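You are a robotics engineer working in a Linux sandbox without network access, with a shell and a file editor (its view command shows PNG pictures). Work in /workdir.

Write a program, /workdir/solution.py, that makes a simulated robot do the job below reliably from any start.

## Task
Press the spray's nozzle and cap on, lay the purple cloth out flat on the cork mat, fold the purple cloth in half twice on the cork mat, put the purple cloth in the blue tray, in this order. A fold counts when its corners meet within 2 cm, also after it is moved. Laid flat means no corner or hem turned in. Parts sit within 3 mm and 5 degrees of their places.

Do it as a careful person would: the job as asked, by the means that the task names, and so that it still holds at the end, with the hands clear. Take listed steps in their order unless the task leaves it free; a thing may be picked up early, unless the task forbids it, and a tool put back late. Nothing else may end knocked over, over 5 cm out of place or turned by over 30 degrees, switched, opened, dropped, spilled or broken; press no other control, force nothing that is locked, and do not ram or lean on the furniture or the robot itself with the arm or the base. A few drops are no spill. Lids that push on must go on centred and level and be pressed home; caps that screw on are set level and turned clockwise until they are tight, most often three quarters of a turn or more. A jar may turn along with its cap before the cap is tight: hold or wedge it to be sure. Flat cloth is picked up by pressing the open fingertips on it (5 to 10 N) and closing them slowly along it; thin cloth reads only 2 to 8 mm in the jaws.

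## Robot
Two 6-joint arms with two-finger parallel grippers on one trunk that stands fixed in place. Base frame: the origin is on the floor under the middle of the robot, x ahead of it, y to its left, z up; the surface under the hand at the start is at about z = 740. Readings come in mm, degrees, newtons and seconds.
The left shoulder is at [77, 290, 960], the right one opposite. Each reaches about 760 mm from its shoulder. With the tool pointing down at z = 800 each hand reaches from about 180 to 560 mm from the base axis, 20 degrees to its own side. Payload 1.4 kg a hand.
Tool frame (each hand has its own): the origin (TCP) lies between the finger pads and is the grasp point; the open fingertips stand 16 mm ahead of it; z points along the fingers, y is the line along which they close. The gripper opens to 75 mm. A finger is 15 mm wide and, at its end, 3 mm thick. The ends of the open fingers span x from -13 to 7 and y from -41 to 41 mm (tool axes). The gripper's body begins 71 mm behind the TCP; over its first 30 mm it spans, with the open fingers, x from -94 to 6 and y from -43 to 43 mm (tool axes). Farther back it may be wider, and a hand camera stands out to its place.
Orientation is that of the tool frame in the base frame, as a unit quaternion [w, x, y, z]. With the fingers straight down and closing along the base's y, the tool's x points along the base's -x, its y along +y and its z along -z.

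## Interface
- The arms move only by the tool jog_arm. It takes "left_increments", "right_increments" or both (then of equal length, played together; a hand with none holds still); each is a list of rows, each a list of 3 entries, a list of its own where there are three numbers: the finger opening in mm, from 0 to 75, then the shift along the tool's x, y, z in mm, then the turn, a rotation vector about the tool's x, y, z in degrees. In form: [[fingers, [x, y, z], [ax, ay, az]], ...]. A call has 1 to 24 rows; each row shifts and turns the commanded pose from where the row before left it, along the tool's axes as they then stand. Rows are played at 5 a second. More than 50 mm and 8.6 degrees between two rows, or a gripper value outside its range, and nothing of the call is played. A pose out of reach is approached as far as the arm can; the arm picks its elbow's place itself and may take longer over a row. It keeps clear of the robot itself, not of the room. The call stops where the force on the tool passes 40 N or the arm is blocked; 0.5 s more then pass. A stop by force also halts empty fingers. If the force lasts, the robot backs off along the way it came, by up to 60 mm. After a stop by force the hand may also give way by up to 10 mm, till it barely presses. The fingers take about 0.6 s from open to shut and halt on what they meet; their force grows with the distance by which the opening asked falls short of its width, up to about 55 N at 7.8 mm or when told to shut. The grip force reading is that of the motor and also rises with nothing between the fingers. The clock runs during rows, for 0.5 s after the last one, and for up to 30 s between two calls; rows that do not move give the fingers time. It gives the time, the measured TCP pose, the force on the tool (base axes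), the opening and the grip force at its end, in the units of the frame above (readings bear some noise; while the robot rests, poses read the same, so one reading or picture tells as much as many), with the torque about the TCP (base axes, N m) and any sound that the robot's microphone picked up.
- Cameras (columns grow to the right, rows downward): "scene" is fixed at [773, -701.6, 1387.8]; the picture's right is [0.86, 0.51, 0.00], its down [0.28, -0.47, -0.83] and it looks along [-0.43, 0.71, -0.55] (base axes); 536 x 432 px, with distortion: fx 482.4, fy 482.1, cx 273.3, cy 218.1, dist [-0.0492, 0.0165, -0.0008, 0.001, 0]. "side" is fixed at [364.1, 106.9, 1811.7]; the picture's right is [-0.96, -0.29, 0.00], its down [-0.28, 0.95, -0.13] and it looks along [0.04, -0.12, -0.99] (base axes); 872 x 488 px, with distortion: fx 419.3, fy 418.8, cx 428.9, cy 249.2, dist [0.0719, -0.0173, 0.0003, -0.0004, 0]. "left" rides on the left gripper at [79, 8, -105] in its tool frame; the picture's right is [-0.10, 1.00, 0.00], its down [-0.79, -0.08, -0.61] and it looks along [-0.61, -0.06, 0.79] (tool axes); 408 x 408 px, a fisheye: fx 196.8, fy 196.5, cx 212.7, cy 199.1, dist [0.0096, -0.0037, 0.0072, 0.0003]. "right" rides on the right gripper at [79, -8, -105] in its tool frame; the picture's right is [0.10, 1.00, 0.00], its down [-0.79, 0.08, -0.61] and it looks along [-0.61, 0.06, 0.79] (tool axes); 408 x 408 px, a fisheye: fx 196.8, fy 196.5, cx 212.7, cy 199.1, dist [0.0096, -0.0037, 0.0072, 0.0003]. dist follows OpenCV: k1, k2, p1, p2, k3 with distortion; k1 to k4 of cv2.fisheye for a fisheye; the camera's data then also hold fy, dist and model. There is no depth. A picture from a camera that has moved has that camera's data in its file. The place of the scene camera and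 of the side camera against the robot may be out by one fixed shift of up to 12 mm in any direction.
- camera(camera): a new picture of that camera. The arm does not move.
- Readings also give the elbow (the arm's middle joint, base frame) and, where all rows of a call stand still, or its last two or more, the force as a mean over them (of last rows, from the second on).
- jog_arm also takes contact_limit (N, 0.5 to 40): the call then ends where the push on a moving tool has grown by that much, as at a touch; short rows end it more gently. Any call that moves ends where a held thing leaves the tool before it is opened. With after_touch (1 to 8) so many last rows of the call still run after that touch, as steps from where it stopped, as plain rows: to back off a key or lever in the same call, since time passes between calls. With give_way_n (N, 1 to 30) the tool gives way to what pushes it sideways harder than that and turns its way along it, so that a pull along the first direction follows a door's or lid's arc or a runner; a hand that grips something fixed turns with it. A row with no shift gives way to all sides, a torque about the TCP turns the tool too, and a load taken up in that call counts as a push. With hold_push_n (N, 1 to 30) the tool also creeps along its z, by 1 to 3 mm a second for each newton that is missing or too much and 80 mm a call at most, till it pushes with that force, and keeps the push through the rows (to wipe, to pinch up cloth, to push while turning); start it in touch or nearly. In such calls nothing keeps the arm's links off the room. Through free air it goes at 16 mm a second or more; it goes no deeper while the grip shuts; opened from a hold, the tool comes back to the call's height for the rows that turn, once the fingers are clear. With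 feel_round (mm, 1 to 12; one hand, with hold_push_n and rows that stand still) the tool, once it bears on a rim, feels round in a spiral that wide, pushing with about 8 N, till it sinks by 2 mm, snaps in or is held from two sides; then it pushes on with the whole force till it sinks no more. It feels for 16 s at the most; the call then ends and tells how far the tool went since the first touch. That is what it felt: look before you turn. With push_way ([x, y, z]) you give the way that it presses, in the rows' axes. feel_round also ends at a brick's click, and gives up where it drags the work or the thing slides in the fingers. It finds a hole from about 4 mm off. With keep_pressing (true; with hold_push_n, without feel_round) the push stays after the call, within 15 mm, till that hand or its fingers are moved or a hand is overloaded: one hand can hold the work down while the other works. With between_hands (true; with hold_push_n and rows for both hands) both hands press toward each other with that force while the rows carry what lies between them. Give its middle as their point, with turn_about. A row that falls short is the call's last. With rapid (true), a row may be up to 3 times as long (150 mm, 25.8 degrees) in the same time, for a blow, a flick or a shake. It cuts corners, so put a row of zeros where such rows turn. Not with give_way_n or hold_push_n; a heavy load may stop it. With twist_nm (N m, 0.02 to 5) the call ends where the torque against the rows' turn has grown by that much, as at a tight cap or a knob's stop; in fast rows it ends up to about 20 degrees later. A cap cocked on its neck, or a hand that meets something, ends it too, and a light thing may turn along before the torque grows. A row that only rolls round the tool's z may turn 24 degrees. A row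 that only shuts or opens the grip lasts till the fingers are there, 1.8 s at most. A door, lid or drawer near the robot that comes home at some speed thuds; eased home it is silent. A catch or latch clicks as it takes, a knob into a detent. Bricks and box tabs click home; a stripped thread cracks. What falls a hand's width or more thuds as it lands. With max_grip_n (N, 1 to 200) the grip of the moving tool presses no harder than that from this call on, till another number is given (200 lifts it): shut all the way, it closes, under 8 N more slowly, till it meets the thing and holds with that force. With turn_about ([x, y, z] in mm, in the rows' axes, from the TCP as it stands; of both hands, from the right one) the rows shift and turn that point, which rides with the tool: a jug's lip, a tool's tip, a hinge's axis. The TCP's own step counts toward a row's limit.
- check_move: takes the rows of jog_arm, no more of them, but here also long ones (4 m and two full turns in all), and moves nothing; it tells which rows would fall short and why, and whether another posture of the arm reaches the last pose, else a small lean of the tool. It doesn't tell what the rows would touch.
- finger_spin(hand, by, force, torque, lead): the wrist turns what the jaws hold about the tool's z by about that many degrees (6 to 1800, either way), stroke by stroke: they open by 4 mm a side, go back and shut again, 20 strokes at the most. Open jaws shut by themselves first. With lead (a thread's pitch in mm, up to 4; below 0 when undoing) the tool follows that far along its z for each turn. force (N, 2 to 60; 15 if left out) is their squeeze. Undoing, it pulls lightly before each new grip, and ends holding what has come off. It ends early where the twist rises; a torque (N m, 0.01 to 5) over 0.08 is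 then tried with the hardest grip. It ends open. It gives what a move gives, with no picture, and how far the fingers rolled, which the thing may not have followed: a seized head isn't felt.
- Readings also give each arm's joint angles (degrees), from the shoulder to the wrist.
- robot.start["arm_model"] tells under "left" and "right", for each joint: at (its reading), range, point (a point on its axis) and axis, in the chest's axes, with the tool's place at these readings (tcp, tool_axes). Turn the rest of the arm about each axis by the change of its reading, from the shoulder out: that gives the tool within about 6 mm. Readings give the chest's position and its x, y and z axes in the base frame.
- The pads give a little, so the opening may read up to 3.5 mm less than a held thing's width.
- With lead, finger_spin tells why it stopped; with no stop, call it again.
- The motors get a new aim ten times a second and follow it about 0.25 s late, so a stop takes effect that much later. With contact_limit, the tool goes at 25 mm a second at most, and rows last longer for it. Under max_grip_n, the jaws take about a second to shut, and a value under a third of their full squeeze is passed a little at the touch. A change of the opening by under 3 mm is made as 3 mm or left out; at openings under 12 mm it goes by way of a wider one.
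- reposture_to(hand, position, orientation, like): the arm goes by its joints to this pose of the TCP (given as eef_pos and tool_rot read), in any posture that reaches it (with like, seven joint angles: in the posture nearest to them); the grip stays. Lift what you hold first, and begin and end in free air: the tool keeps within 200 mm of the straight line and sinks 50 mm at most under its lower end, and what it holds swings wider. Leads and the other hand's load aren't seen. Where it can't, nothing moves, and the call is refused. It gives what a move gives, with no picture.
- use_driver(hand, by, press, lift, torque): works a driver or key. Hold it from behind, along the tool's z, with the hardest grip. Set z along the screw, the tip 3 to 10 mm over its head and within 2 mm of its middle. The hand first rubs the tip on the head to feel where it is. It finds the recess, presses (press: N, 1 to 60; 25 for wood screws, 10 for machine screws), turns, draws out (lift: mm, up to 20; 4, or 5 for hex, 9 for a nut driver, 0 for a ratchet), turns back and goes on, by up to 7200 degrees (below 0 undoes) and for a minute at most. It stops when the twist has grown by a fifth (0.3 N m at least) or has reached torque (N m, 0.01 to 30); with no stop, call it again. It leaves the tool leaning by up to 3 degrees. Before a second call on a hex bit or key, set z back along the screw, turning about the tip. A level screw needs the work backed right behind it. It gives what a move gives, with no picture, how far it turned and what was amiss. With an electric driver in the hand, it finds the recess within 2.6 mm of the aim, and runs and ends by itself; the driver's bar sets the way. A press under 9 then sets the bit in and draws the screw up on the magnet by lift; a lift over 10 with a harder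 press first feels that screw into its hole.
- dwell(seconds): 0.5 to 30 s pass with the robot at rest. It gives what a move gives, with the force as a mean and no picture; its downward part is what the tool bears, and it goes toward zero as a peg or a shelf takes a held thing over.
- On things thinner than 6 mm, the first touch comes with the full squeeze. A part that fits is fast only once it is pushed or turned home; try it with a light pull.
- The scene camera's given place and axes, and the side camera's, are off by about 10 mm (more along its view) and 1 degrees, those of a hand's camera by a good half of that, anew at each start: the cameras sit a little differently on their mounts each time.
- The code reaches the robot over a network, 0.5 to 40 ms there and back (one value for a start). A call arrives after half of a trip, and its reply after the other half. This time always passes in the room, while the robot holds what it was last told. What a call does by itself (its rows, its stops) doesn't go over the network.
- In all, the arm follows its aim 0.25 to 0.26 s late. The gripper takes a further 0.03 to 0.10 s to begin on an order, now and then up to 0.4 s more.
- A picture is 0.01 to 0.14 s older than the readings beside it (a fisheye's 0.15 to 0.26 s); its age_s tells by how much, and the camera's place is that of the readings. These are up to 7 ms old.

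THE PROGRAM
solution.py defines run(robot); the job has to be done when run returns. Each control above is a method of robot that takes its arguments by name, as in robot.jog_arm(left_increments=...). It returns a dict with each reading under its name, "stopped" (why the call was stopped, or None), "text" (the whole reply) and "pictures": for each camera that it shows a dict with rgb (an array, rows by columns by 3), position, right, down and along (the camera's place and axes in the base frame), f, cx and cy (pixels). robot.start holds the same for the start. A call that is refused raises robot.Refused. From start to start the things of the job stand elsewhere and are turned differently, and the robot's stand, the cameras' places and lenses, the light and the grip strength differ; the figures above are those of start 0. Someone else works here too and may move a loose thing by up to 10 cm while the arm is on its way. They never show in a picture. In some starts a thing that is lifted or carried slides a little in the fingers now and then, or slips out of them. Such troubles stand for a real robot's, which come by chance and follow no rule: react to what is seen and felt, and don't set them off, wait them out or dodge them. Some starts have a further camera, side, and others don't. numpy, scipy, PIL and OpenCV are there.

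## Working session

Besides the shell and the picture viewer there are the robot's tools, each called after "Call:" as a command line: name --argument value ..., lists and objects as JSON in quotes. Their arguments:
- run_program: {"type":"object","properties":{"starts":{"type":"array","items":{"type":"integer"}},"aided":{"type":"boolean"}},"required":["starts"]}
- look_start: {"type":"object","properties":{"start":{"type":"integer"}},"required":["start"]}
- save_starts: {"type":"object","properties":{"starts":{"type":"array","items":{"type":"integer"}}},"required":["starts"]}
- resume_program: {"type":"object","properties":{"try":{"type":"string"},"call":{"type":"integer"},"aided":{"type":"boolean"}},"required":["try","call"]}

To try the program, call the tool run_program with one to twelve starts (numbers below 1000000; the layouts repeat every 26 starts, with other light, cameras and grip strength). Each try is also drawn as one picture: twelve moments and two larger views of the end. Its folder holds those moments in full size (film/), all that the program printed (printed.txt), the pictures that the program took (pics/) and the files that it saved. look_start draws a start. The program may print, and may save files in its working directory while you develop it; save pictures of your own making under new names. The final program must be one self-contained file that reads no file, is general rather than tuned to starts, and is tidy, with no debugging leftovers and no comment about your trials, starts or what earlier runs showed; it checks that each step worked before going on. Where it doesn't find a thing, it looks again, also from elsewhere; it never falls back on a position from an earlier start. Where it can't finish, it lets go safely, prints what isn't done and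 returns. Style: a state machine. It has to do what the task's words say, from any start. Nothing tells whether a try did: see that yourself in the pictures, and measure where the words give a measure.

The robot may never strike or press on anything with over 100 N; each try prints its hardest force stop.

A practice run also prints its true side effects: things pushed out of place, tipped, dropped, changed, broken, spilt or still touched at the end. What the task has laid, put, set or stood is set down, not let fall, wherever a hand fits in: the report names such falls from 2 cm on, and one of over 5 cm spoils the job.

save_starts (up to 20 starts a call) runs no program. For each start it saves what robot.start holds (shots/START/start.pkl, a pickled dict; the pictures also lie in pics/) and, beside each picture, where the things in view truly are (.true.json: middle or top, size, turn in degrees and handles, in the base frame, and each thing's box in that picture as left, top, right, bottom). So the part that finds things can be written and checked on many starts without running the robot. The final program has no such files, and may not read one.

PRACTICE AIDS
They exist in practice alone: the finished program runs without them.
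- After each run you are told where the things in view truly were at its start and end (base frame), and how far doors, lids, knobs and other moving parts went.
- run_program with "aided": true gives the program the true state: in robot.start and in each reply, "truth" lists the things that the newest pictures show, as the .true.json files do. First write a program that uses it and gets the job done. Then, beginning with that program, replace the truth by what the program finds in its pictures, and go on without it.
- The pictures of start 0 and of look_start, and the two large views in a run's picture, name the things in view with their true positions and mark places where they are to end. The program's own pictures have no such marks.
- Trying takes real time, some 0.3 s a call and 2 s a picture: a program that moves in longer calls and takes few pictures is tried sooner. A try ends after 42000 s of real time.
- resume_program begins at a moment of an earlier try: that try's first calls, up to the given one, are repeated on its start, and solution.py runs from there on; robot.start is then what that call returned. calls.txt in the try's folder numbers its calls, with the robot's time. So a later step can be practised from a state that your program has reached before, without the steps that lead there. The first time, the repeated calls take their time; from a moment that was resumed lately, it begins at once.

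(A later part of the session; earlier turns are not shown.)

```bash
cd /workdir; cat src/arm.py src/plan.py; ls runs | tail -30 | tr '\n' ' '; nproc
```

```text
# ---------------------------------------------------------------- arms

class Failed(Exception):
    """A step did not work; the message says what was seen or felt."""


class GiveUp(Exception):
    """The job cannot be finished; the message says why."""


def path(start, end, step=30.0, turn=7.0):
    """Evenly spaced poses on the straight way from one pose to another, without the first."""
    spin = to_rotvec(start[1].T @ end[1])
    count = int(np.ceil(max(1.0, norm(end[0] - start[0]) / step, norm(spin) / turn)))
    return [(start[0] + (end[0] - start[0]) * k / count, start[1] @ from_rotvec(spin * k / count))
            for k in range(1, count + 1)]


class Arm:
    """One arm. Its point and axes are the true pose of the tool, as far as the model knows it."""

    LINK_GIVE = vec(0.04, 0.04, 0.05, 0.5, 0.7, 0.7)
    MOTOR_GIVE = vec(0.15, 0.125, 0.125, 1.8, 2.2, 2.5)

    def __init__(self, rig, side, start):
        self.rig, self.side = rig, side
        self.kin = Kinematics(start["arm_model"][side], start["chest position"])
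        self.read(start)
        camera = View(start["pictures"][side])
        point, axes = self.aim = self.kin.forward(self.q)
        self.model = TrueArm(self.kin, (axes.T @ (camera.origin - point), axes.T @ camera.axes))
        self.grip = min(self.width, OPEN)
        self.held, self.unloaded = None, []

    def read(self, reply):
        angles = np.delete(np.array(reply[self.side + "_joint angles"], float), 2)
        self.q = self.kin.inverse(np.array(reply[self.side + "_eef_pos"], float), self.kin.forward(angles)[1])
        if np.abs(self.q - angles).max() > 1.0:
            self.q = angles
        self.width = reply[self.side + "_grip_width"]
        self.force = np.array(reply.get(self.side + "_mean force") or reply[self.side + "_ft_force"], float)

    @property
    def pose(self):
        return self.model.tool(self.q)

    @property
    def point(self):
        return self.pose[0]

    @property
    def axes(self):
        return self.pose[1]

    @property
    def aimed(self):
        """The true pose that the motors are told to hold."""
        return self.model.tool(self.kin.inverse(*self.aim))

    def resync(self, lost, exact=False):
        """Keep the notion of the commanded pose near the measured one: stops and limits change it."""
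        point, axes = self.kin.forward(self.q)
        miss, turn = point - self.aim[0], to_rotvec(self.aim[1].T @ axes)
        share = 1.0 if lost else 0.0 if exact else 1.0 if norm(miss) > 20.0 or norm(turn) > 6.0 else 0.15
        self.aim = self.aim[0] + share * miss, self.aim[1] @ from_rotvec(share * turn)

    def margin(self, point, axes):
        return self.kin.margin(self.model.joints(point, axes))

    def rows(self, poses, grips):
        """Rows that take the commanded pose through true poses, and the commanded pose after each."""
        rows, aims = [], [self.aim]
        for pose, grip in zip(poses, grips):
            point, axes = aims[-1]
            goal = aims[-1] if pose is None else self.kin.forward(self.model.joints(*pose))
            shift, turn = axes.T @ (goal[0] - point), to_rotvec(axes.T @ goal[1])
            shift, turn = shift / max(1.0, norm(shift) / 49.0), turn / max(1.0, norm(turn) / 8.5)
            rows.append([float(np.clip(grip, 0.0, OPEN)), shift.tolist(), turn.tolist()])
            aims.append((point + axes @ shift, axes @ from_rotvec(turn)))
        return rows, aims[1:]

    def play(self, poses, grips=None, **options):
        return self.rig.play({self: poses}, None if grips is None else {self: grips}, **options)

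    def move(self, point, axes=None, step=30.0, grip=None, **options):
        start = self.aimed
        poses = path(start, (np.asarray(point, float), start[1] if axes is None else axes), step)
        return self.play(poses, None if grip is None else [grip] * len(poses), **options)

    def shift(self, by, **options):
        return self.move(self.aimed[0] + by, **options)

    def sink(self, goal, axes, most=3.0, step=2.5, onward=False):
        """Go straight down to a point in short steps, or till the push passes most (N), gives way or something snaps.

        Under a push the soft joints would swing the tool aside, so the command leads against that.
        It starts in free air unless it goes onward from a touch. Returns the push, the height and whether it snapped."""
        self.unloaded = self.unloaded if onward else []
        point, push, peak, snapped = self.point, 3.0 * onward, 0.0, False
        for _ in range(70):
            give = vec(0.0, 0.0, -np.clip(point[2] - goal[2], 0.5, step), 0.0, 0.0, 0.0)
            if push:
                give = self.kin.deflection(self.q, self.LINK_GIVE + self.MOTOR_GIVE)
                give *= -min(3.0, 4.0 / give[2])
            lean = to_rotvec(axes @ self.axes.T) - self.kin.deflection(self.q, self.LINK_GIVE)[3:] * push
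            lean *= 0.25 * (norm(lean) > 1.5)
            aside = at_height(goal - point, 0.0) * (0.8 if push else 0.45)
            aimed = self.aimed
            stopped = self.play([(aimed[0] + give[:3] + aside, from_rotvec(give[3:] + lean) @ aimed[1]), None, None], exact=True)
            recent = self.unloaded[-8:] or [self.force[2]]
            push = self.force[2] - np.median(recent)
            if push < np.clip(np.ptp(recent) + 1.5, 3.0, 6.0):
                self.unloaded.append(self.force[2])
                push = 0.0
            point = self.point + self.kin.deflection(self.q, self.LINK_GIVE)[:3] * push
            peak, snapped = max(peak, push), "snap" in str(self.rig.reply.get("heard"))
            log('      sink', round(push, 1), point - goal, self.force, snapped)
            if snapped or stopped or push > most or peak > max(push + 6.0, 9.0) or point[2] < goal[2] + 0.4:
                break
            if push and norm((point - goal)[:2]) > 7.0:
                break
        return push, point[2], snapped

    def fingers(self, opening, rows=1, **options):
        openings = np.linspace(min(self.width, OPEN), opening, rows + 1)[1:]
        return self.play([None] * rows, openings, **options)

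    def glimpse(self):
        """The hand camera's view, placed by the arm's model alone: best for seeing things against the hand."""
        self.play([None] * 2)
        view = View(self.rig.picture(self.side))
        view.origin, view.axes = self.model.camera(self.q)
        return view

    def look(self):
        """The hand camera's view, placed by the mat. A view from a new posture also refines the model."""
        view = self.glimpse()
        if all(np.abs(pose[0] - self.q).max() > 5.0 for pose in self.model.poses):
            self.model.learn(view, self.q, self.width, self.rig.mat)
        view.origin, view.axes = self.model.camera(self.q)
        self.rig.mat.locate(view, (0.25, 1.5))
        return view


class Rig:
    """The robot: both arms and the fixed cameras."""

    def __init__(self, robot):
        self.robot = robot
        self.left, self.right = self.arms = [Arm(self, side, robot.start) for side in ("left", "right")]
        self.fixed = {name: None for name in ("scene", "side") if name in robot.start["pictures"]}
        self.mat = self.tray = None
        self.posts = {}

    def picture(self, name):
        return self.robot.camera(camera=name)["pictures"][name]

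    def look(self, name):
        """A fixed camera's view, placed by the mat the first time that it shows the mat well."""
        view = View(self.picture(name))
        if self.fixed[name] is not None:
            view.origin, view.axes = self.fixed[name]
        elif self.mat.locate(view, (1.0, 15.0)) is not None:
            self.fixed[name] = view.origin, view.axes
        view.placed = self.fixed[name] is not None
        return view

    def play(self, poses, grips=None, exact=False, **options):
        """Play poses (None: stay) and openings for one arm or both. Returns why it stopped, if it did."""
        grips = grips or {}
        count = max(len(p) for p in poses.values())
        plans = {}
        for arm, way in poses.items():
            openings = list(grips.get(arm, [arm.grip]))
            plans[arm] = arm.rows(list(way) + [None] * (count - len(way)), openings + openings[-1:] * count)
        for first in range(0, count, 24):
            rows = {arm.side + "_increments": plan[0][first:first + 24] for arm, plan in plans.items()}
            self.reply = self.robot.jog_arm(**rows, **options)
            for arm in self.arms:
                arm.read(self.reply)
            for arm, (played, aims) in plans.items():
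                last = min(first + 24, count) - 1
                arm.grip, arm.aim = played[last][0], aims[last]
                arm.resync(bool(self.reply["stopped"]) or "hold_push_n" in options, exact)
            if self.reply["stopped"]:
                return self.reply["stopped"]
        return None


# ---------------------------------------------------------------- choosing postures

PAD = vec(2.0, 0.0, 16.0)
HAND_BALLS = np.array([[-14, 20, -25, 14], [-40, 22, -55, 20], [-76, 34, -90, 22], [-20, 34, -90, 22],
                       [-26, 72, -118, 18], [-66, 58, -118, 18]], float)
HAND_BALLS = np.vstack([HAND_BALLS, HAND_BALLS * [1, -1, 1, 1],
                        [[-44, 0, -150, 48], [-52, 0, -200, 64], [40, 0, -135, 14], [80, 0, -104, 22]]])
BALL_RADII = np.concatenate([HAND_BALLS[:, 3], [40.0, 36.0, 36.0, 36.0, 50.0, 62.0]])
ARM_RADII = BALL_RADII + np.concatenate([np.zeros(len(HAND_BALLS)), [34.0, 22.0, 8.0, 0.0, 0.0, 0.0]])
CHEST_X, CHEST_TOP = 165.0, 960.0
# Room round the mat that is not the job's (low and high corner): wall, parts board, repair stand, leaflet.
KEEP_OUT = np.array([[[-900, 480, 0], [900, 900, 2000]], [[-85, -500, 0], [135, -328, 757]],
                     [[-85, -900, 0], [135, -500, 782]], [[162, -900, 0], [360, -353, 1005]]], float)
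YAWS, TILTS = (grid.ravel() for grid in np.meshgrid(np.arange(-180.0, 180.0, 7.5), np.arange(-20.0, 76.0, 5.0)))
POSTURES = tool_axes(YAWS, TILTS)
EASINGS = np.array([from_rotvec([x, y, 0.0]) @ rot(2, z) for x in range(-70, 71, 10) for y in range(-70, 71, 10)
                    for z in (-90, -65, -45, -30, -15, 0, 15, 30, 45, 65, 90) if np.hypot(x, y) < 75.0])


def angle_between(a, b):
    return np.degrees(np.arccos(np.clip(((a * b).sum((-1, -2)) - 1.0) / 2.0, -1.0, 1.0)))


def halfway(a, b):
    """The postures midway between others."""
    left, _, right = np.linalg.svd(a + b)
    return left @ right


def lowest_tip(axes):
    """How far the fingertips reach below the TCP."""
    return -axes[..., 2, 2] * 16.0 + np.maximum(-axes[..., 2, 0] * 7.0, axes[..., 2, 0] * 13.0)


def tip_pose(tip, axes, pad=PAD):
    """The pose that puts a spot of the pads over a point and the fingertips' lowest corner at its height."""
    point = tip - axes @ pad
    point[..., 2] = tip[..., 2] + lowest_tip(axes)
    return point, axes


def tip_of(pose):
    return at_height(pose[0] + pose[1] @ PAD, pose[0][2] - lowest_tip(pose[1]))


def balls(arm, point, axes):
    """Centres of balls that cover the hand and the forearm."""
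    _, elbow, wrist, hand = arm.kin.chain(arm.kin.inverse(point, axes))[:4]
    links = [elbow + (wrist - elbow) * share for share in (0.0, 0.25, 0.5, 0.75, 1.0)] + [(wrist + hand) / 2]
    return np.concatenate([point[..., None, :] + HAND_BALLS[:, :3] @ np.swapaxes(axes, -1, -2), np.stack(links, -2)], -2)


def gap(first, second):
    """The least distance between two sets of balls."""
    squares = (first ** 2).sum(-1)[..., None] + (second ** 2).sum(-1)[..., None, :] - 2.0 * first @ np.swapaxes(second, -1, -2)
    return (np.sqrt(np.abs(squares)) - ARM_RADII[:, None] - ARM_RADII).min((-1, -2))


def headroom(centres, rig, posts=None):
    """The least distance of balls from the bench, the chest, the room kept out of, the tray's rim and upright posts."""
    x, y, z = np.moveaxis(centres, -1, 0)
    chest = np.hypot(np.maximum(x - CHEST_X, 0.0), np.maximum(z - CHEST_TOP, 0.0))
    room = np.minimum(z - TABLE_Z, chest)
    local = np.concatenate([rig.mat.local(centres), z[..., None]], -1)
    for low, high in KEEP_OUT:
        room = np.minimum(room, norm(np.maximum(np.maximum(low - local, local - high), 0.0)))
    if rig.tray is not None:
        beside = np.abs(np.abs(rig.tray.local(centres)).max(-1) - Tray.HALF)
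        room = np.minimum(room, np.hypot(np.maximum(beside - 3.0, 0.0), np.maximum(z - Tray.RIM, 0.0)))
    for place, radius, top in (rig.posts if posts is None else posts).values():
        beside = np.maximum(norm(centres[..., :2] - place[:2]) - radius, 0.0)
        room = np.minimum(room, np.hypot(beside, np.maximum(z - top, 0.0)))
    return (room - BALL_RADII).min(-1)


def strain(arm, point, axes, lifts=(0.0,), spare=3.0, posts=None):
    """A cost for what poses lack of reach and room, also when lifted; 1000 or more if they cannot be taken."""
    cost = 0.0
    for lift in lifts:
        margin = arm.margin(point + UP * lift, axes)
        room = headroom(balls(arm, point + UP * lift, axes), arm.rig, posts)
        cost = cost + 1000.0 * (margin < spare) + 4.0 * np.maximum(8.0 - margin, 0.0)
        cost = cost + 1000.0 * (room < 2.0) + 2.0 * np.maximum(12.0 - room, 0.0)
    return cost


def best_postures(tips, options, costs, lifts=(0.0,)):
    """The cheapest of each arm's options for its fingertips' spot that keep the arms apart, and the cost of them all."""
    arms = list(tips)
    costs = [costs[arm] + strain(arm, *tip_pose(tips[arm], options[arm]), lifts) for arm in arms]
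    order = [np.argsort(cost)[:150] for cost in costs]
    if len(arms) == 1:
        return {arms[0]: options[arms[0]][order[0][0]]}, costs[0].min()
    first, second = (balls(arm, *tip_pose(tips[arm], options[arm][best])) for arm, best in zip(arms, order))
    apart = gap(first[:, None], second[None])
    total = costs[0][order[0]][:, None] + costs[1][order[1]] + 1000.0 * (apart < 30.0) + 4.0 * np.maximum(60.0 - apart, 0.0)
    picks = np.unravel_index(total.argmin(), total.shape)
    return {arm: options[arm][best[pick]] for arm, best, pick in zip(arms, order, picks)}, total.min()


def home(arm):
    """A pose at the arm's own side, clear of the work."""
    return vec(300.0, 290.0 * arm.kin.sign, 1030.0), tool_axes(0.0, 5.0)


def joint_ways(ends, step=35.0):
    """Poses for each arm between two sets of joint angles, in equal numbers of rows, kept from dipping to the bench."""
    for count in range(1, 200):
        ways = {arm: arm.model.tool(a + (b - a) * np.linspace(0, 1, count + 1)[:, None]) for arm, (a, b) in ends.items()}
        if all(norm(np.diff(points, axis=0)).max() < step and angle_between(axes[1:], axes[:-1]).max() < 7.5
               for points, axes in ways.values()):
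            break
    for points, _ in ways.values():
        points[:, 2] = np.maximum(points[:, 2], min(points[0, 2], points[-1, 2], MAT_Z + 110.0))
    return ways


def glide(rig, goals, grips=None):
    """Move hands through free air by their joints, by the shortest route that keeps them clear."""
    now = {arm: arm.kin.inverse(*arm.aim) for arm in rig.arms}
    end = {arm: arm.model.joints(*goals[arm]) if arm in goals else now[arm] for arm in rig.arms}
    rest = {arm: arm.model.joints(*home(arm)) for arm in rig.arms}
    stops = {arm: [(now[arm], now[arm]), (end[arm], end[arm]), (now[arm], end[arm])]
             + [(rest[arm], rest[arm]), (rest[arm], end[arm]), (now[arm], rest[arm])] * (arm in goals) for arm in rig.arms}
    routes = [[now, end]] + [[now, *({rig.left: a, rig.right: b} for a, b in zip(left, right)), end]
                             for left in stops[rig.left] for right in stops[rig.right]]
    best = None
    for route in sorted(routes, key=lambda r: sum(max(np.abs(a[arm] - b[arm]).max() for arm in a) for a, b in zip(r, r[1:]))):
        legs = [joint_ways({arm: (a[arm], b[arm]) for arm in a}) for a, b in zip(route, route[1:])
                if any(a[arm] is not b[arm] for arm in a)]
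        if not legs:
            return None
        ways = {arm: [np.concatenate([leg[arm][k][1:] for leg in legs]) for k in (0, 1)] for arm in rig.arms}
        covers = [balls(arm, *ways[arm]) for arm in rig.arms]
        room = np.min([gap(*covers) - 35.0] + [headroom(cover, rig) for arm, cover in zip(rig.arms, covers) if arm in goals], 0)
        lack = min(15.0, room[0], room[-1]) - 1.0 - room.min()
        if best is None or lack < best[0]:
            best = lack, ways
        if lack <= 0.0:
            break
    if best[0] > 15.0:
        raise Failed("there is no clear way for the arms")
    return rig.play({arm: list(zip(*best[1][arm])) for arm in goals}, grips)


def plan_carry(starts, ways, wishes, step=22.0):
    """Poses that lead fingertips along ways together, each hand as near as it can be to the axes wished for, and their cost."""
    last, poses, worst = starts, {arm: [] for arm in ways}, 0.0
    for k in range(len(next(iter(ways.values())))):
        tips = {arm: way[k] for arm, way in ways.items()}
        options = {arm: EASINGS @ wishes[arm][k] for arm in ways}
        costs = {arm: angle_between(EASINGS, np.eye(3)) + angle_between(options[arm], last[arm][1]) ** 2 / 60.0 for arm in ways}
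        postures, cost = best_postures(tips, options, costs)
        goals, worst = {arm: tip_pose(tips[arm], postures[arm]) for arm in ways}, max(worst, cost)
        count = max(len(path(last[arm], goals[arm], step)) for arm in ways)
        for arm in ways:
            start, spin = tip_of(last[arm]), to_rotvec(last[arm][1].T @ postures[arm])
            poses[arm] += [tip_pose(start + (tips[arm] - start) * share, last[arm][1] @ from_rotvec(spin * share))
                           for share in np.arange(1, count + 1) / count]
        last = goals
    return poses, worst
092_start3 093_start0 093_start1 093_start10 093_start11 093_start13 093_start2 093_start4 093_start5 093_start6 093_start7 093_start8 093_start9 094_start0 094_start1 094_start10 094_start13 094_start16 094_start18 094_start2 094_start20 094_start23 094_start3 094_start6 094_start9 095_start3 096_start3 097_start3 098_start3 099_start3 2
```

```bash
cd /workdir; cat tools/spreads.py | head -50; python3 tools/spreads.py 094_start1 094_start10 094_start13 094_start18 | head -70
```

```text
# usage: spreads.py RUNGLOB.. : one line per spread whose result is square-like
import sys,glob,re,numpy as np
def nums(s): return [float(x) for x in re.findall(r'-?\d+\.?\d*',s)]
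for g in sys.argv[1:]:
  for d in sorted(glob.glob(f'/workdir/runs/{g}*')):
    prev=None;held=None;way=None;extra=''
    for l in open(d+'/dev.txt'):
        if ' DRAW spread' in l: extra=re.sub(r"[' {}]",'',l.split('spread')[1].strip())
        if ' choose ' in l: v=nums(l.split('choose')[1]); held=(int(v[1]),int(v[3])); dep=(int(v[2]),int(v[4])); way=None
        if ' pinch ' in l: w=re.findall(r'\], (-?\d+\.\d)',l)
        if ' laid ' in l and held and way is None:
            v=nums(l.split('laid')[1]); way=int(v[0]); turn=int(v[1]); width=int(v[3])
        if 'TRUE look' in l:
            v=nums(l.split('look')[1]); o,S,Z=v[0],v[2:6],v[6:10]
            if held and way and prev and prev>.66 and (held[0]-held[1])%2:
                a,b=held; k=a if (a+1)%4==b else b
                s=[int(S[(k+i)%4]) for i in range(4)]; z=[int(Z[(k+i)%4]) for i in range(4)]
                print(d[-12:].split('/')[-1].replace('_start','/'),f'{prev:.2f}>{o:.2f}','way',way,'t',turn,'w',width,'dep',dep,'lead',s[0],'trail',s[2],'sides',s[1],s[3],'zl',z[:2],'zt',z[2:],w,extra)
            prev=o;held=None;extra=''
094/1 0.81>0.96 way 1 t 86 w 287 dep (18, 25) lead 265 trail 289 sides 277 277 zl [1, 24] zt [1, 2] ['2.7', '1.9'] fine:(16.0,30.0)
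094/1 0.96>0.94 way -1 t -7 w 274 dep (24, 21) lead 296 trail 271 sides 266 258 zl [1, 1] zt [1, 24] ['2.2', '1.9'] fine:(20.0,44.0)
094/1 0.94>0.90 way 1 t 86 w 287 dep (20, 10) lead 255 trail 281 sides 276 279 zl [2, 6] zt [23, 3] ['1.9', '1.9'] fine:(16.0,30.0)
094/1 0.90>0.96 way 1 t 88 w 259 dep (22, 16) lead 276 trail 280 sides 280 275 zl [10, 1] zt [6, 22] ['3.5', '1.9'] fine:(20.0,36.0)
094/10 0.92>0.97 way 1 t 1 w 269 dep (17, 17) lead 261 trail 291 sides 281 283 zl [1, 1] zt [1, 1] ['2.6', '2.1'] fine:(16.0,30.0)
094/10 0.91>0.97 way 1 t 0 w 250 dep (11, 22) lead 259 trail 297 sides 287 285 zl [1, 2] zt [1, 1] ['8.6', '2.3'] fine:(20.0,36.0)
094/10 0.97>0.92 way -1 t 0 w 284 dep (22, 22) lead 291 trail 260 sides 267 261 zl [1, 1] zt [1, 1] ['1.8', '1.8'] fine:(20.0,36.0)
094/10 0.92>0.92 way -1 t 92 w 284 dep (18, 16) lead 287 trail 281 sides 246 275 zl [1, 1] zt [1, 1] ['1.6', '2.6'] fine:(16.0,30.0)
094/10 0.92>0.95 way 1 t 7 w 266 dep (11, 22) lead 256 trail 286 sides 277 286 zl [1, 1] zt [1, 6] ['2.1', '2.1'] fine:(20.0,36.0)
094/10 0.95>0.93 way 1 t 92 w 260 dep (23, 11) lead 266 trail 286 sides 254 290 zl [2, 1] zt [1, 1] ['1.8', '0.0'] fine:(20.0,36.0)
094/13 0.82>0.82 way 1 t 91 w 269 dep (22, 23) lead 285 trail 264 sides 248 215 zl [1, 12] zt [1, 1] ['0.0', '2.6'] fine:(20.0,36.0)
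094/13 0.82>0.86 way -1 t -2 w 283 dep (16, 16) lead 281 trail 294 sides 262 221 zl [1, 1] zt [1, 8] ['2.3', '2.9'] fine:(20.0,36.0)
094/13 0.86>0.95 way 1 t 2 w 268 dep (14, 21) lead 285 trail 280 sides 283 277 zl [1, 5] zt [9, 1] ['2.0', '1.2'] fine:(20.0,36.0)
094/16 0.84>0.93 way 1 t 98 w 281 dep (22, 21) lead 291 trail 284 sides 275 292 zl [7, 1] zt [8, 6] ['2.1', '2.3'] fine:(20.0,44.0)
094/16 0.93>0.96 way 1 t -2 w 267 dep (22, 20) lead 279 trail 290 sides 285 293 zl [5, 1] zt [10, 5] ['2.3', '2.1'] fine:(20.0,36.0)
094/18 0.79>0.74 way -1 t 4 w 285 dep (20, 33) lead 245 trail 250 sides 271 167 zl [1, 1] zt [8, 1] ['12.7', '7.9'] fine:(16.0,30.0)
094/18 0.74>0.85 way 1 t 82 w 272 dep (22, 20) lead 281 trail 257 sides 216 242 zl [3, 7] zt [1, 14] ['2.1', '0.0'] fine:(20.0,36.0)
094/18 0.85>0.88 way 1 t 97 w 293 dep (24, 16) lead 281 trail 268 sides 258 241 zl [8, 12] zt [7, 1] ['0.0', '2.2'] fine:(16.0,30.0)
094/18 0.88>0.95 way -1 t -6 w 250 dep (8, 23) lead 280 trail 295 sides 270 282 zl [4, 1] zt [5, 6] ['2.4', '0.0'] fine:(20.0,44.0)
094/18 0.95>0.58 way 1 t -2 w 238 dep (31, 32) lead 228 trail 280 sides 50 250 zl [1, 1] zt [4, 10] ['2.5', '2.8'] 
094/10 0.92>0.97 way 1 t 1 w 269 dep (17, 17) lead 261 trail 291 sides 281 283 zl [1, 1] zt [1, 1] ['2.6', '2.1'] fine:(16.0,30.0)
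094/10 0.91>0.97 way 1 t 0 w 250 dep (11, 22) lead 259 trail 297 sides 287 285 zl [1, 2] zt [1, 1] ['8.6', '2.3'] fine:(20.0,36.0)
094/10 0.97>0.92 way -1 t 0 w 284 dep (22, 22) lead 291 trail 260 sides 267 261 zl [1, 1] zt [1, 1] ['1.8', '1.8'] fine:(20.0,36.0)
094/10 0.92>0.92 way -1 t 92 w 284 dep (18, 16) lead 287 trail 281 sides 246 275 zl [1, 1] zt [1, 1] ['1.6', '2.6'] fine:(16.0,30.0)
094/10 0.92>0.95 way 1 t 7 w 266 dep (11, 22) lead 256 trail 286 sides 277 286 zl [1, 1] zt [1, 6] ['2.1', '2.1'] fine:(20.0,36.0)
094/10 0.95>0.93 way 1 t 92 w 260 dep (23, 11) lead 266 trail 286 sides 254 290 zl [2, 1] zt [1, 1] ['1.8', '0.0'] fine:(20.0,36.0)
094/13 0.82>0.82 way 1 t 91 w 269 dep (22, 23) lead 285 trail 264 sides 248 215 zl [1, 12] zt [1, 1] ['0.0', '2.6'] fine:(20.0,36.0)
094/13 0.82>0.86 way -1 t -2 w 283 dep (16, 16) lead 281 trail 294 sides 262 221 zl [1, 1] zt [1, 8] ['2.3', '2.9'] fine:(20.0,36.0)
094/13 0.86>0.95 way 1 t 2 w 268 dep (14, 21) lead 285 trail 280 sides 283 277 zl [1, 5] zt [9, 1] ['2.0', '1.2'] fine:(20.0,36.0)
094/18 0.79>0.74 way -1 t 4 w 285 dep (20, 33) lead 245 trail 250 sides 271 167 zl [1, 1] zt [8, 1] ['12.7', '7.9'] fine:(16.0,30.0)
094/18 0.74>0.85 way 1 t 82 w 272 dep (22, 20) lead 281 trail 257 sides 216 242 zl [3, 7] zt [1, 14] ['2.1', '0.0'] fine:(20.0,36.0)
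094/18 0.85>0.88 way 1 t 97 w 293 dep (24, 16) lead 281 trail 268 sides 258 241 zl [8, 12] zt [7, 1] ['0.0', '2.2'] fine:(16.0,30.0)
094/18 0.88>0.95 way -1 t -6 w 250 dep (8, 23) lead 280 trail 295 sides 270 282 zl [4, 1] zt [5, 6] ['2.4', '0.0'] fine:(20.0,44.0)
094/18 0.95>0.58 way 1 t -2 w 238 dep (31, 32) lead 228 trail 280 sides 50 250 zl [1, 1] zt [4, 10] ['2.5', '2.8'] 
```

```bash
cd /workdir; cat tools/rows.py; PACK=6 python3 tools/rows.py 300 094_start1 094_start10 094_start13
```

```text
# usage: rows.py width RUN RUN ... : one row of top views per run -> view/t.png
import sys,glob,cv2,numpy as np,os
w=int(sys.argv[1]); rows=[]
for r in sys.argv[2:]:
    for d in sorted(glob.glob(f'/workdir/runs/{r}*')):
        fs=eval('sorted(glob.glob(d+"/top_*.png"))'+os.environ.get('SEL',''))
        ims=[cv2.resize(cv2.imread(f)[:,20:460],(w,w),interpolation=cv2.INTER_AREA) for f in fs]
        for im,f in zip(ims,fs): cv2.putText(im,os.path.basename(d)[:3]+'/'+d.split('start')[-1]+' '+f[-8:-4],(2,12),0,.4,(0,255,255),1)
        if ims: rows.append(ims)
if os.environ.get('PACK'):
    al=sum(rows,[]); n=int(os.environ['PACK']); rows=[al[i:i+n] for i in range(0,len(al),n)]
n=max(map(len,rows)); cv2.imwrite('/workdir/view/t.png',np.vstack([np.hstack(r+[np.zeros((w,w,3),np.uint8)]*(n-len(r))) for r in rows]))
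```

View /workdir/view/t.png

```text
read_image /workdir/view/t.png failed: ret.returncode=1, ret.stderr=b'convert: the picture is 1800x6000 pixels; each side may be at most 4096\n'
```

```bash
cd /workdir; PACK=6 SEL='[:15]' python3 tools/rows.py 300 094_start10 094_start13
```

```text
(no output)
```

View /workdir/view/t.png

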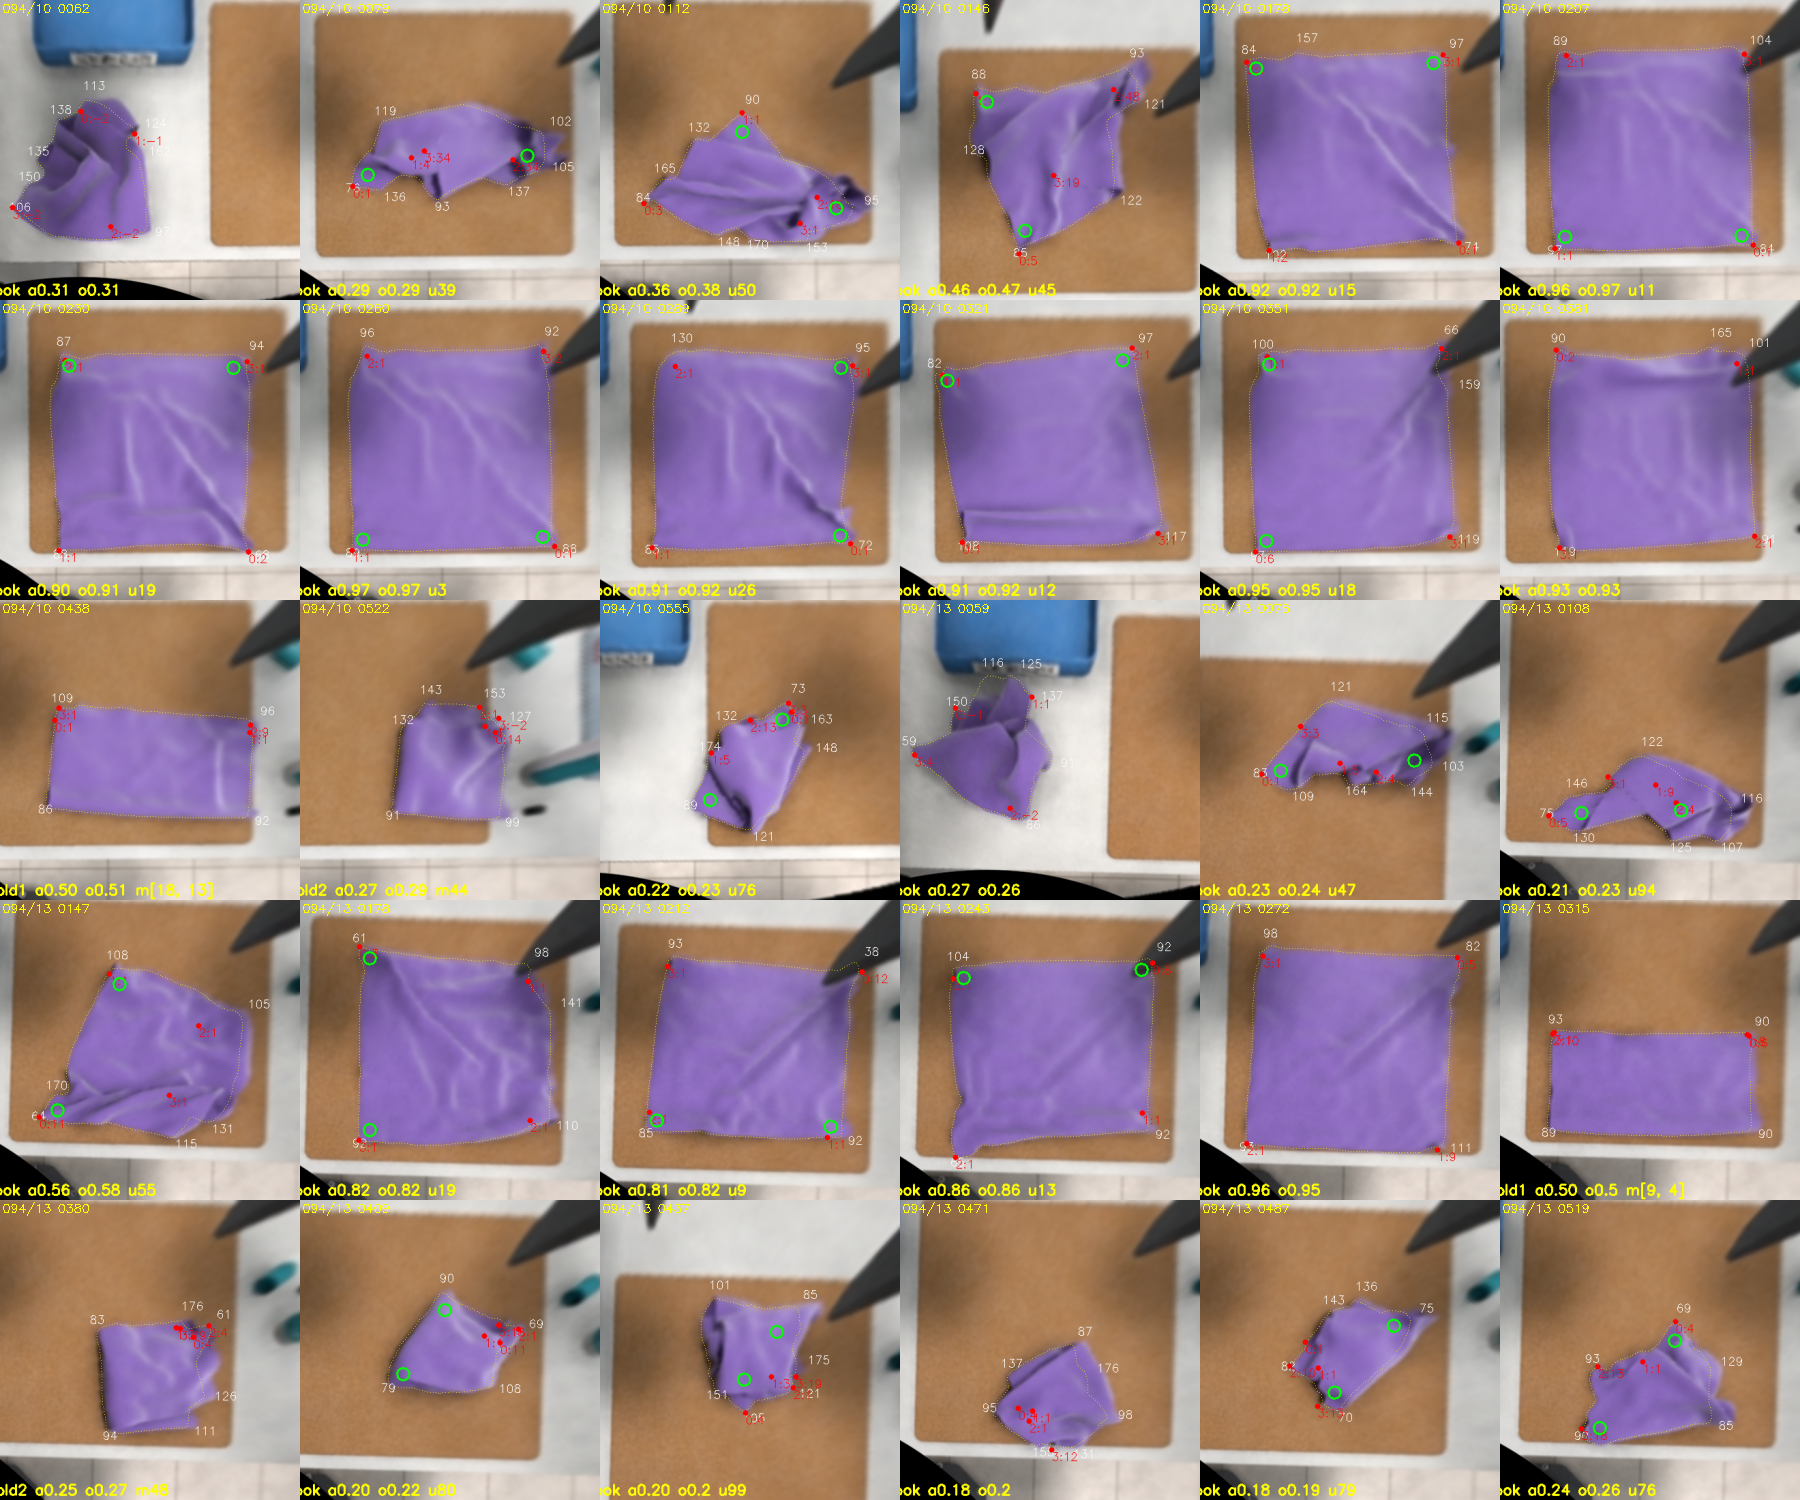

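```bash
cd /workdir; cat tools/force.py; for r in 097 098 099; do grep -h -E "lean|down|laid|MISS2" runs/${r}_start3/dev.txt | cut -c1-200; done; grep -n "def outward" -A4 src/*.py | head; grep -n "def tool_axes" -A10 src/kin.py
```

```text
# usage: force.py layout state flat|strip|stripx|quarter [PAR overrides]  : one state against the fake robot
exec(open('/workdir/tools/fake.py').read())
import sys
print=builtins.print
def log(*a):
    if str(a[0]).strip() not in('hover','QUAD','halves','tray'): print(*[np.round(x,1) if isinstance(x,float) else x for x in a])
def rel(tag,arms,way,wish): print('   ',tag,int(angle_between(arms[0].axes,wish)),end='')
def show(*a): pass
def spy(t): pass
def mark(*a): pass
def rect(c,hx,hy,yaw=0): return (np.array([[hx,hy],[-hx,hy],[-hx,-hy],[hx,-hy]])@rot(2,yaw)[:2,:2].T+c[:2])
_held=held
def held(t,holds):
    _held(t,holds)
    if t=='pulled': f.poly=f.poly+[-(max(f.poly[:,0].max()+m[0]-max(m[0]-30.,PAR['far']),0)-12),0]
    if t=='lifted': pass
_rise=rise
def rise(rig,arms,by=UP*70.):
    _rise(rig,arms,by)
    if abs(by[2]-30.)<.1: f.poly=np.minimum(f.poly,[999,f.poly[:,1].max()-45])
if len(sys.argv)>4: PAR.update(eval(sys.argv[4]))
for n in map(int,sys.argv[1].split(',')):
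    f,job=make(n,[[0,0]]*4); rig=job.rig; m=rig.mat.centre; print('=====',n,m)
    f.poly=dict(flat=rect(work_place(rig)-m,148,148,2),strip=rect(np.clip(vec(460.,-70.,743.)-m,[-8,10,0],[8,10,0]),148,73,-28),s52=rect(vec(452.,-27.,743.)-m,148,73,-28),stripy=rect(vec(max(m[0]-18,PAR['far'])-74-m[0],work_place(rig)[1]-m[1],0),74,146,1),stripx=rect(vec(-25,0,0),148,73,-2),
      quarter=rect(vec(max(m[0]-18,PAR['far'])-74-m[0],work_place(rig)[1]-m[1]-73,0),73,73,0))[sys.argv[3]]
    job.rig.tray=Tray(m+[195,330,0],0.); job.seen=survey(rig); [step(getattr(job,n)) for n in sys.argv[2].split(',')]
[287]    lean 40.0
[301]     down r w2.8 (-18, 18, 41) 0:[23,18,14] 1:[26,13,13] 2:[9,-3,6] 3:[1,2,1]
[323]     laid r w20.2 (-12, 21, 23) 0:[13,4,16] 1:[1,5,18] 2:[8,-3,7] 3:[1,2,1]
[328]    MISS2 fold2 max 19 first ['[2,12,-2]', '[-6,-7,-6]'] second ['[1,-13,-15]', '[9,6,-11]']
[287]    lean 40.0
[301]     down r w2.8 (-19, 18, 41) 0:[24,17,15] 1:[27,11,14] 2:[9,-4,6] 3:[1,2,1]
[304]     laid r w18.2 (-6, 24, 8) 0:[8,4,9] 1:[-4,6,13] 2:[8,-4,4] 3:[1,2,1]
[309]    MISS2 fold2 max 17 first ['[3,12,-4]', '[-7,-7,-3]'] second ['[1,-8,-8]', '[11,11,-9]']
[287]    lean 5.0
[301]     down r w2.8 (-5, 24, 5) 0:[22,16,14] 1:[23,10,12] 2:[10,-5,5] 3:[1,2,1]
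[304]     laid r w18.2 (-2, 24, 1) 0:[7,6,10] 1:[-8,12,14] 2:[9,-4,5] 3:[1,2,1]
[309]    MISS2 fold2 max 25 first ['[7,15,-4]', '[-7,-8,-4]'] second ['[3,-7,-9]', '[17,16,-9]']
src/spray.py:10:def outward(arm, point):
src/spray.py-11-    return heading(point - arm.kin.base)
src/spray.py-12-
src/spray.py-13-
src/spray.py-14-def clash(posts, points, clear):
68:def tool_axes(yaw, tilt, lean=0.0):
69-    """The tool pointing down, tilted forward toward the heading yaw; the jaws close across it."""
70-    return rot(2, yaw) @ rot(0, lean) @ rot(1, -np.asarray(tilt, float)) @ TOOL_DOWN
71-
72-
73-class Kinematics:
74-    """Closed-form model of one arm; joints are yaw, shoulder, elbow, wrist pitch, yaw, roll."""
75-
76-    SHOULDER_OUT, UPPER, FORE, FORE_UP, WRIST = 20.0, 264.0, 245.0, 60.0, 74.0
77-    TCP = vec(44.0, 0.0, 166.3)
78-
```

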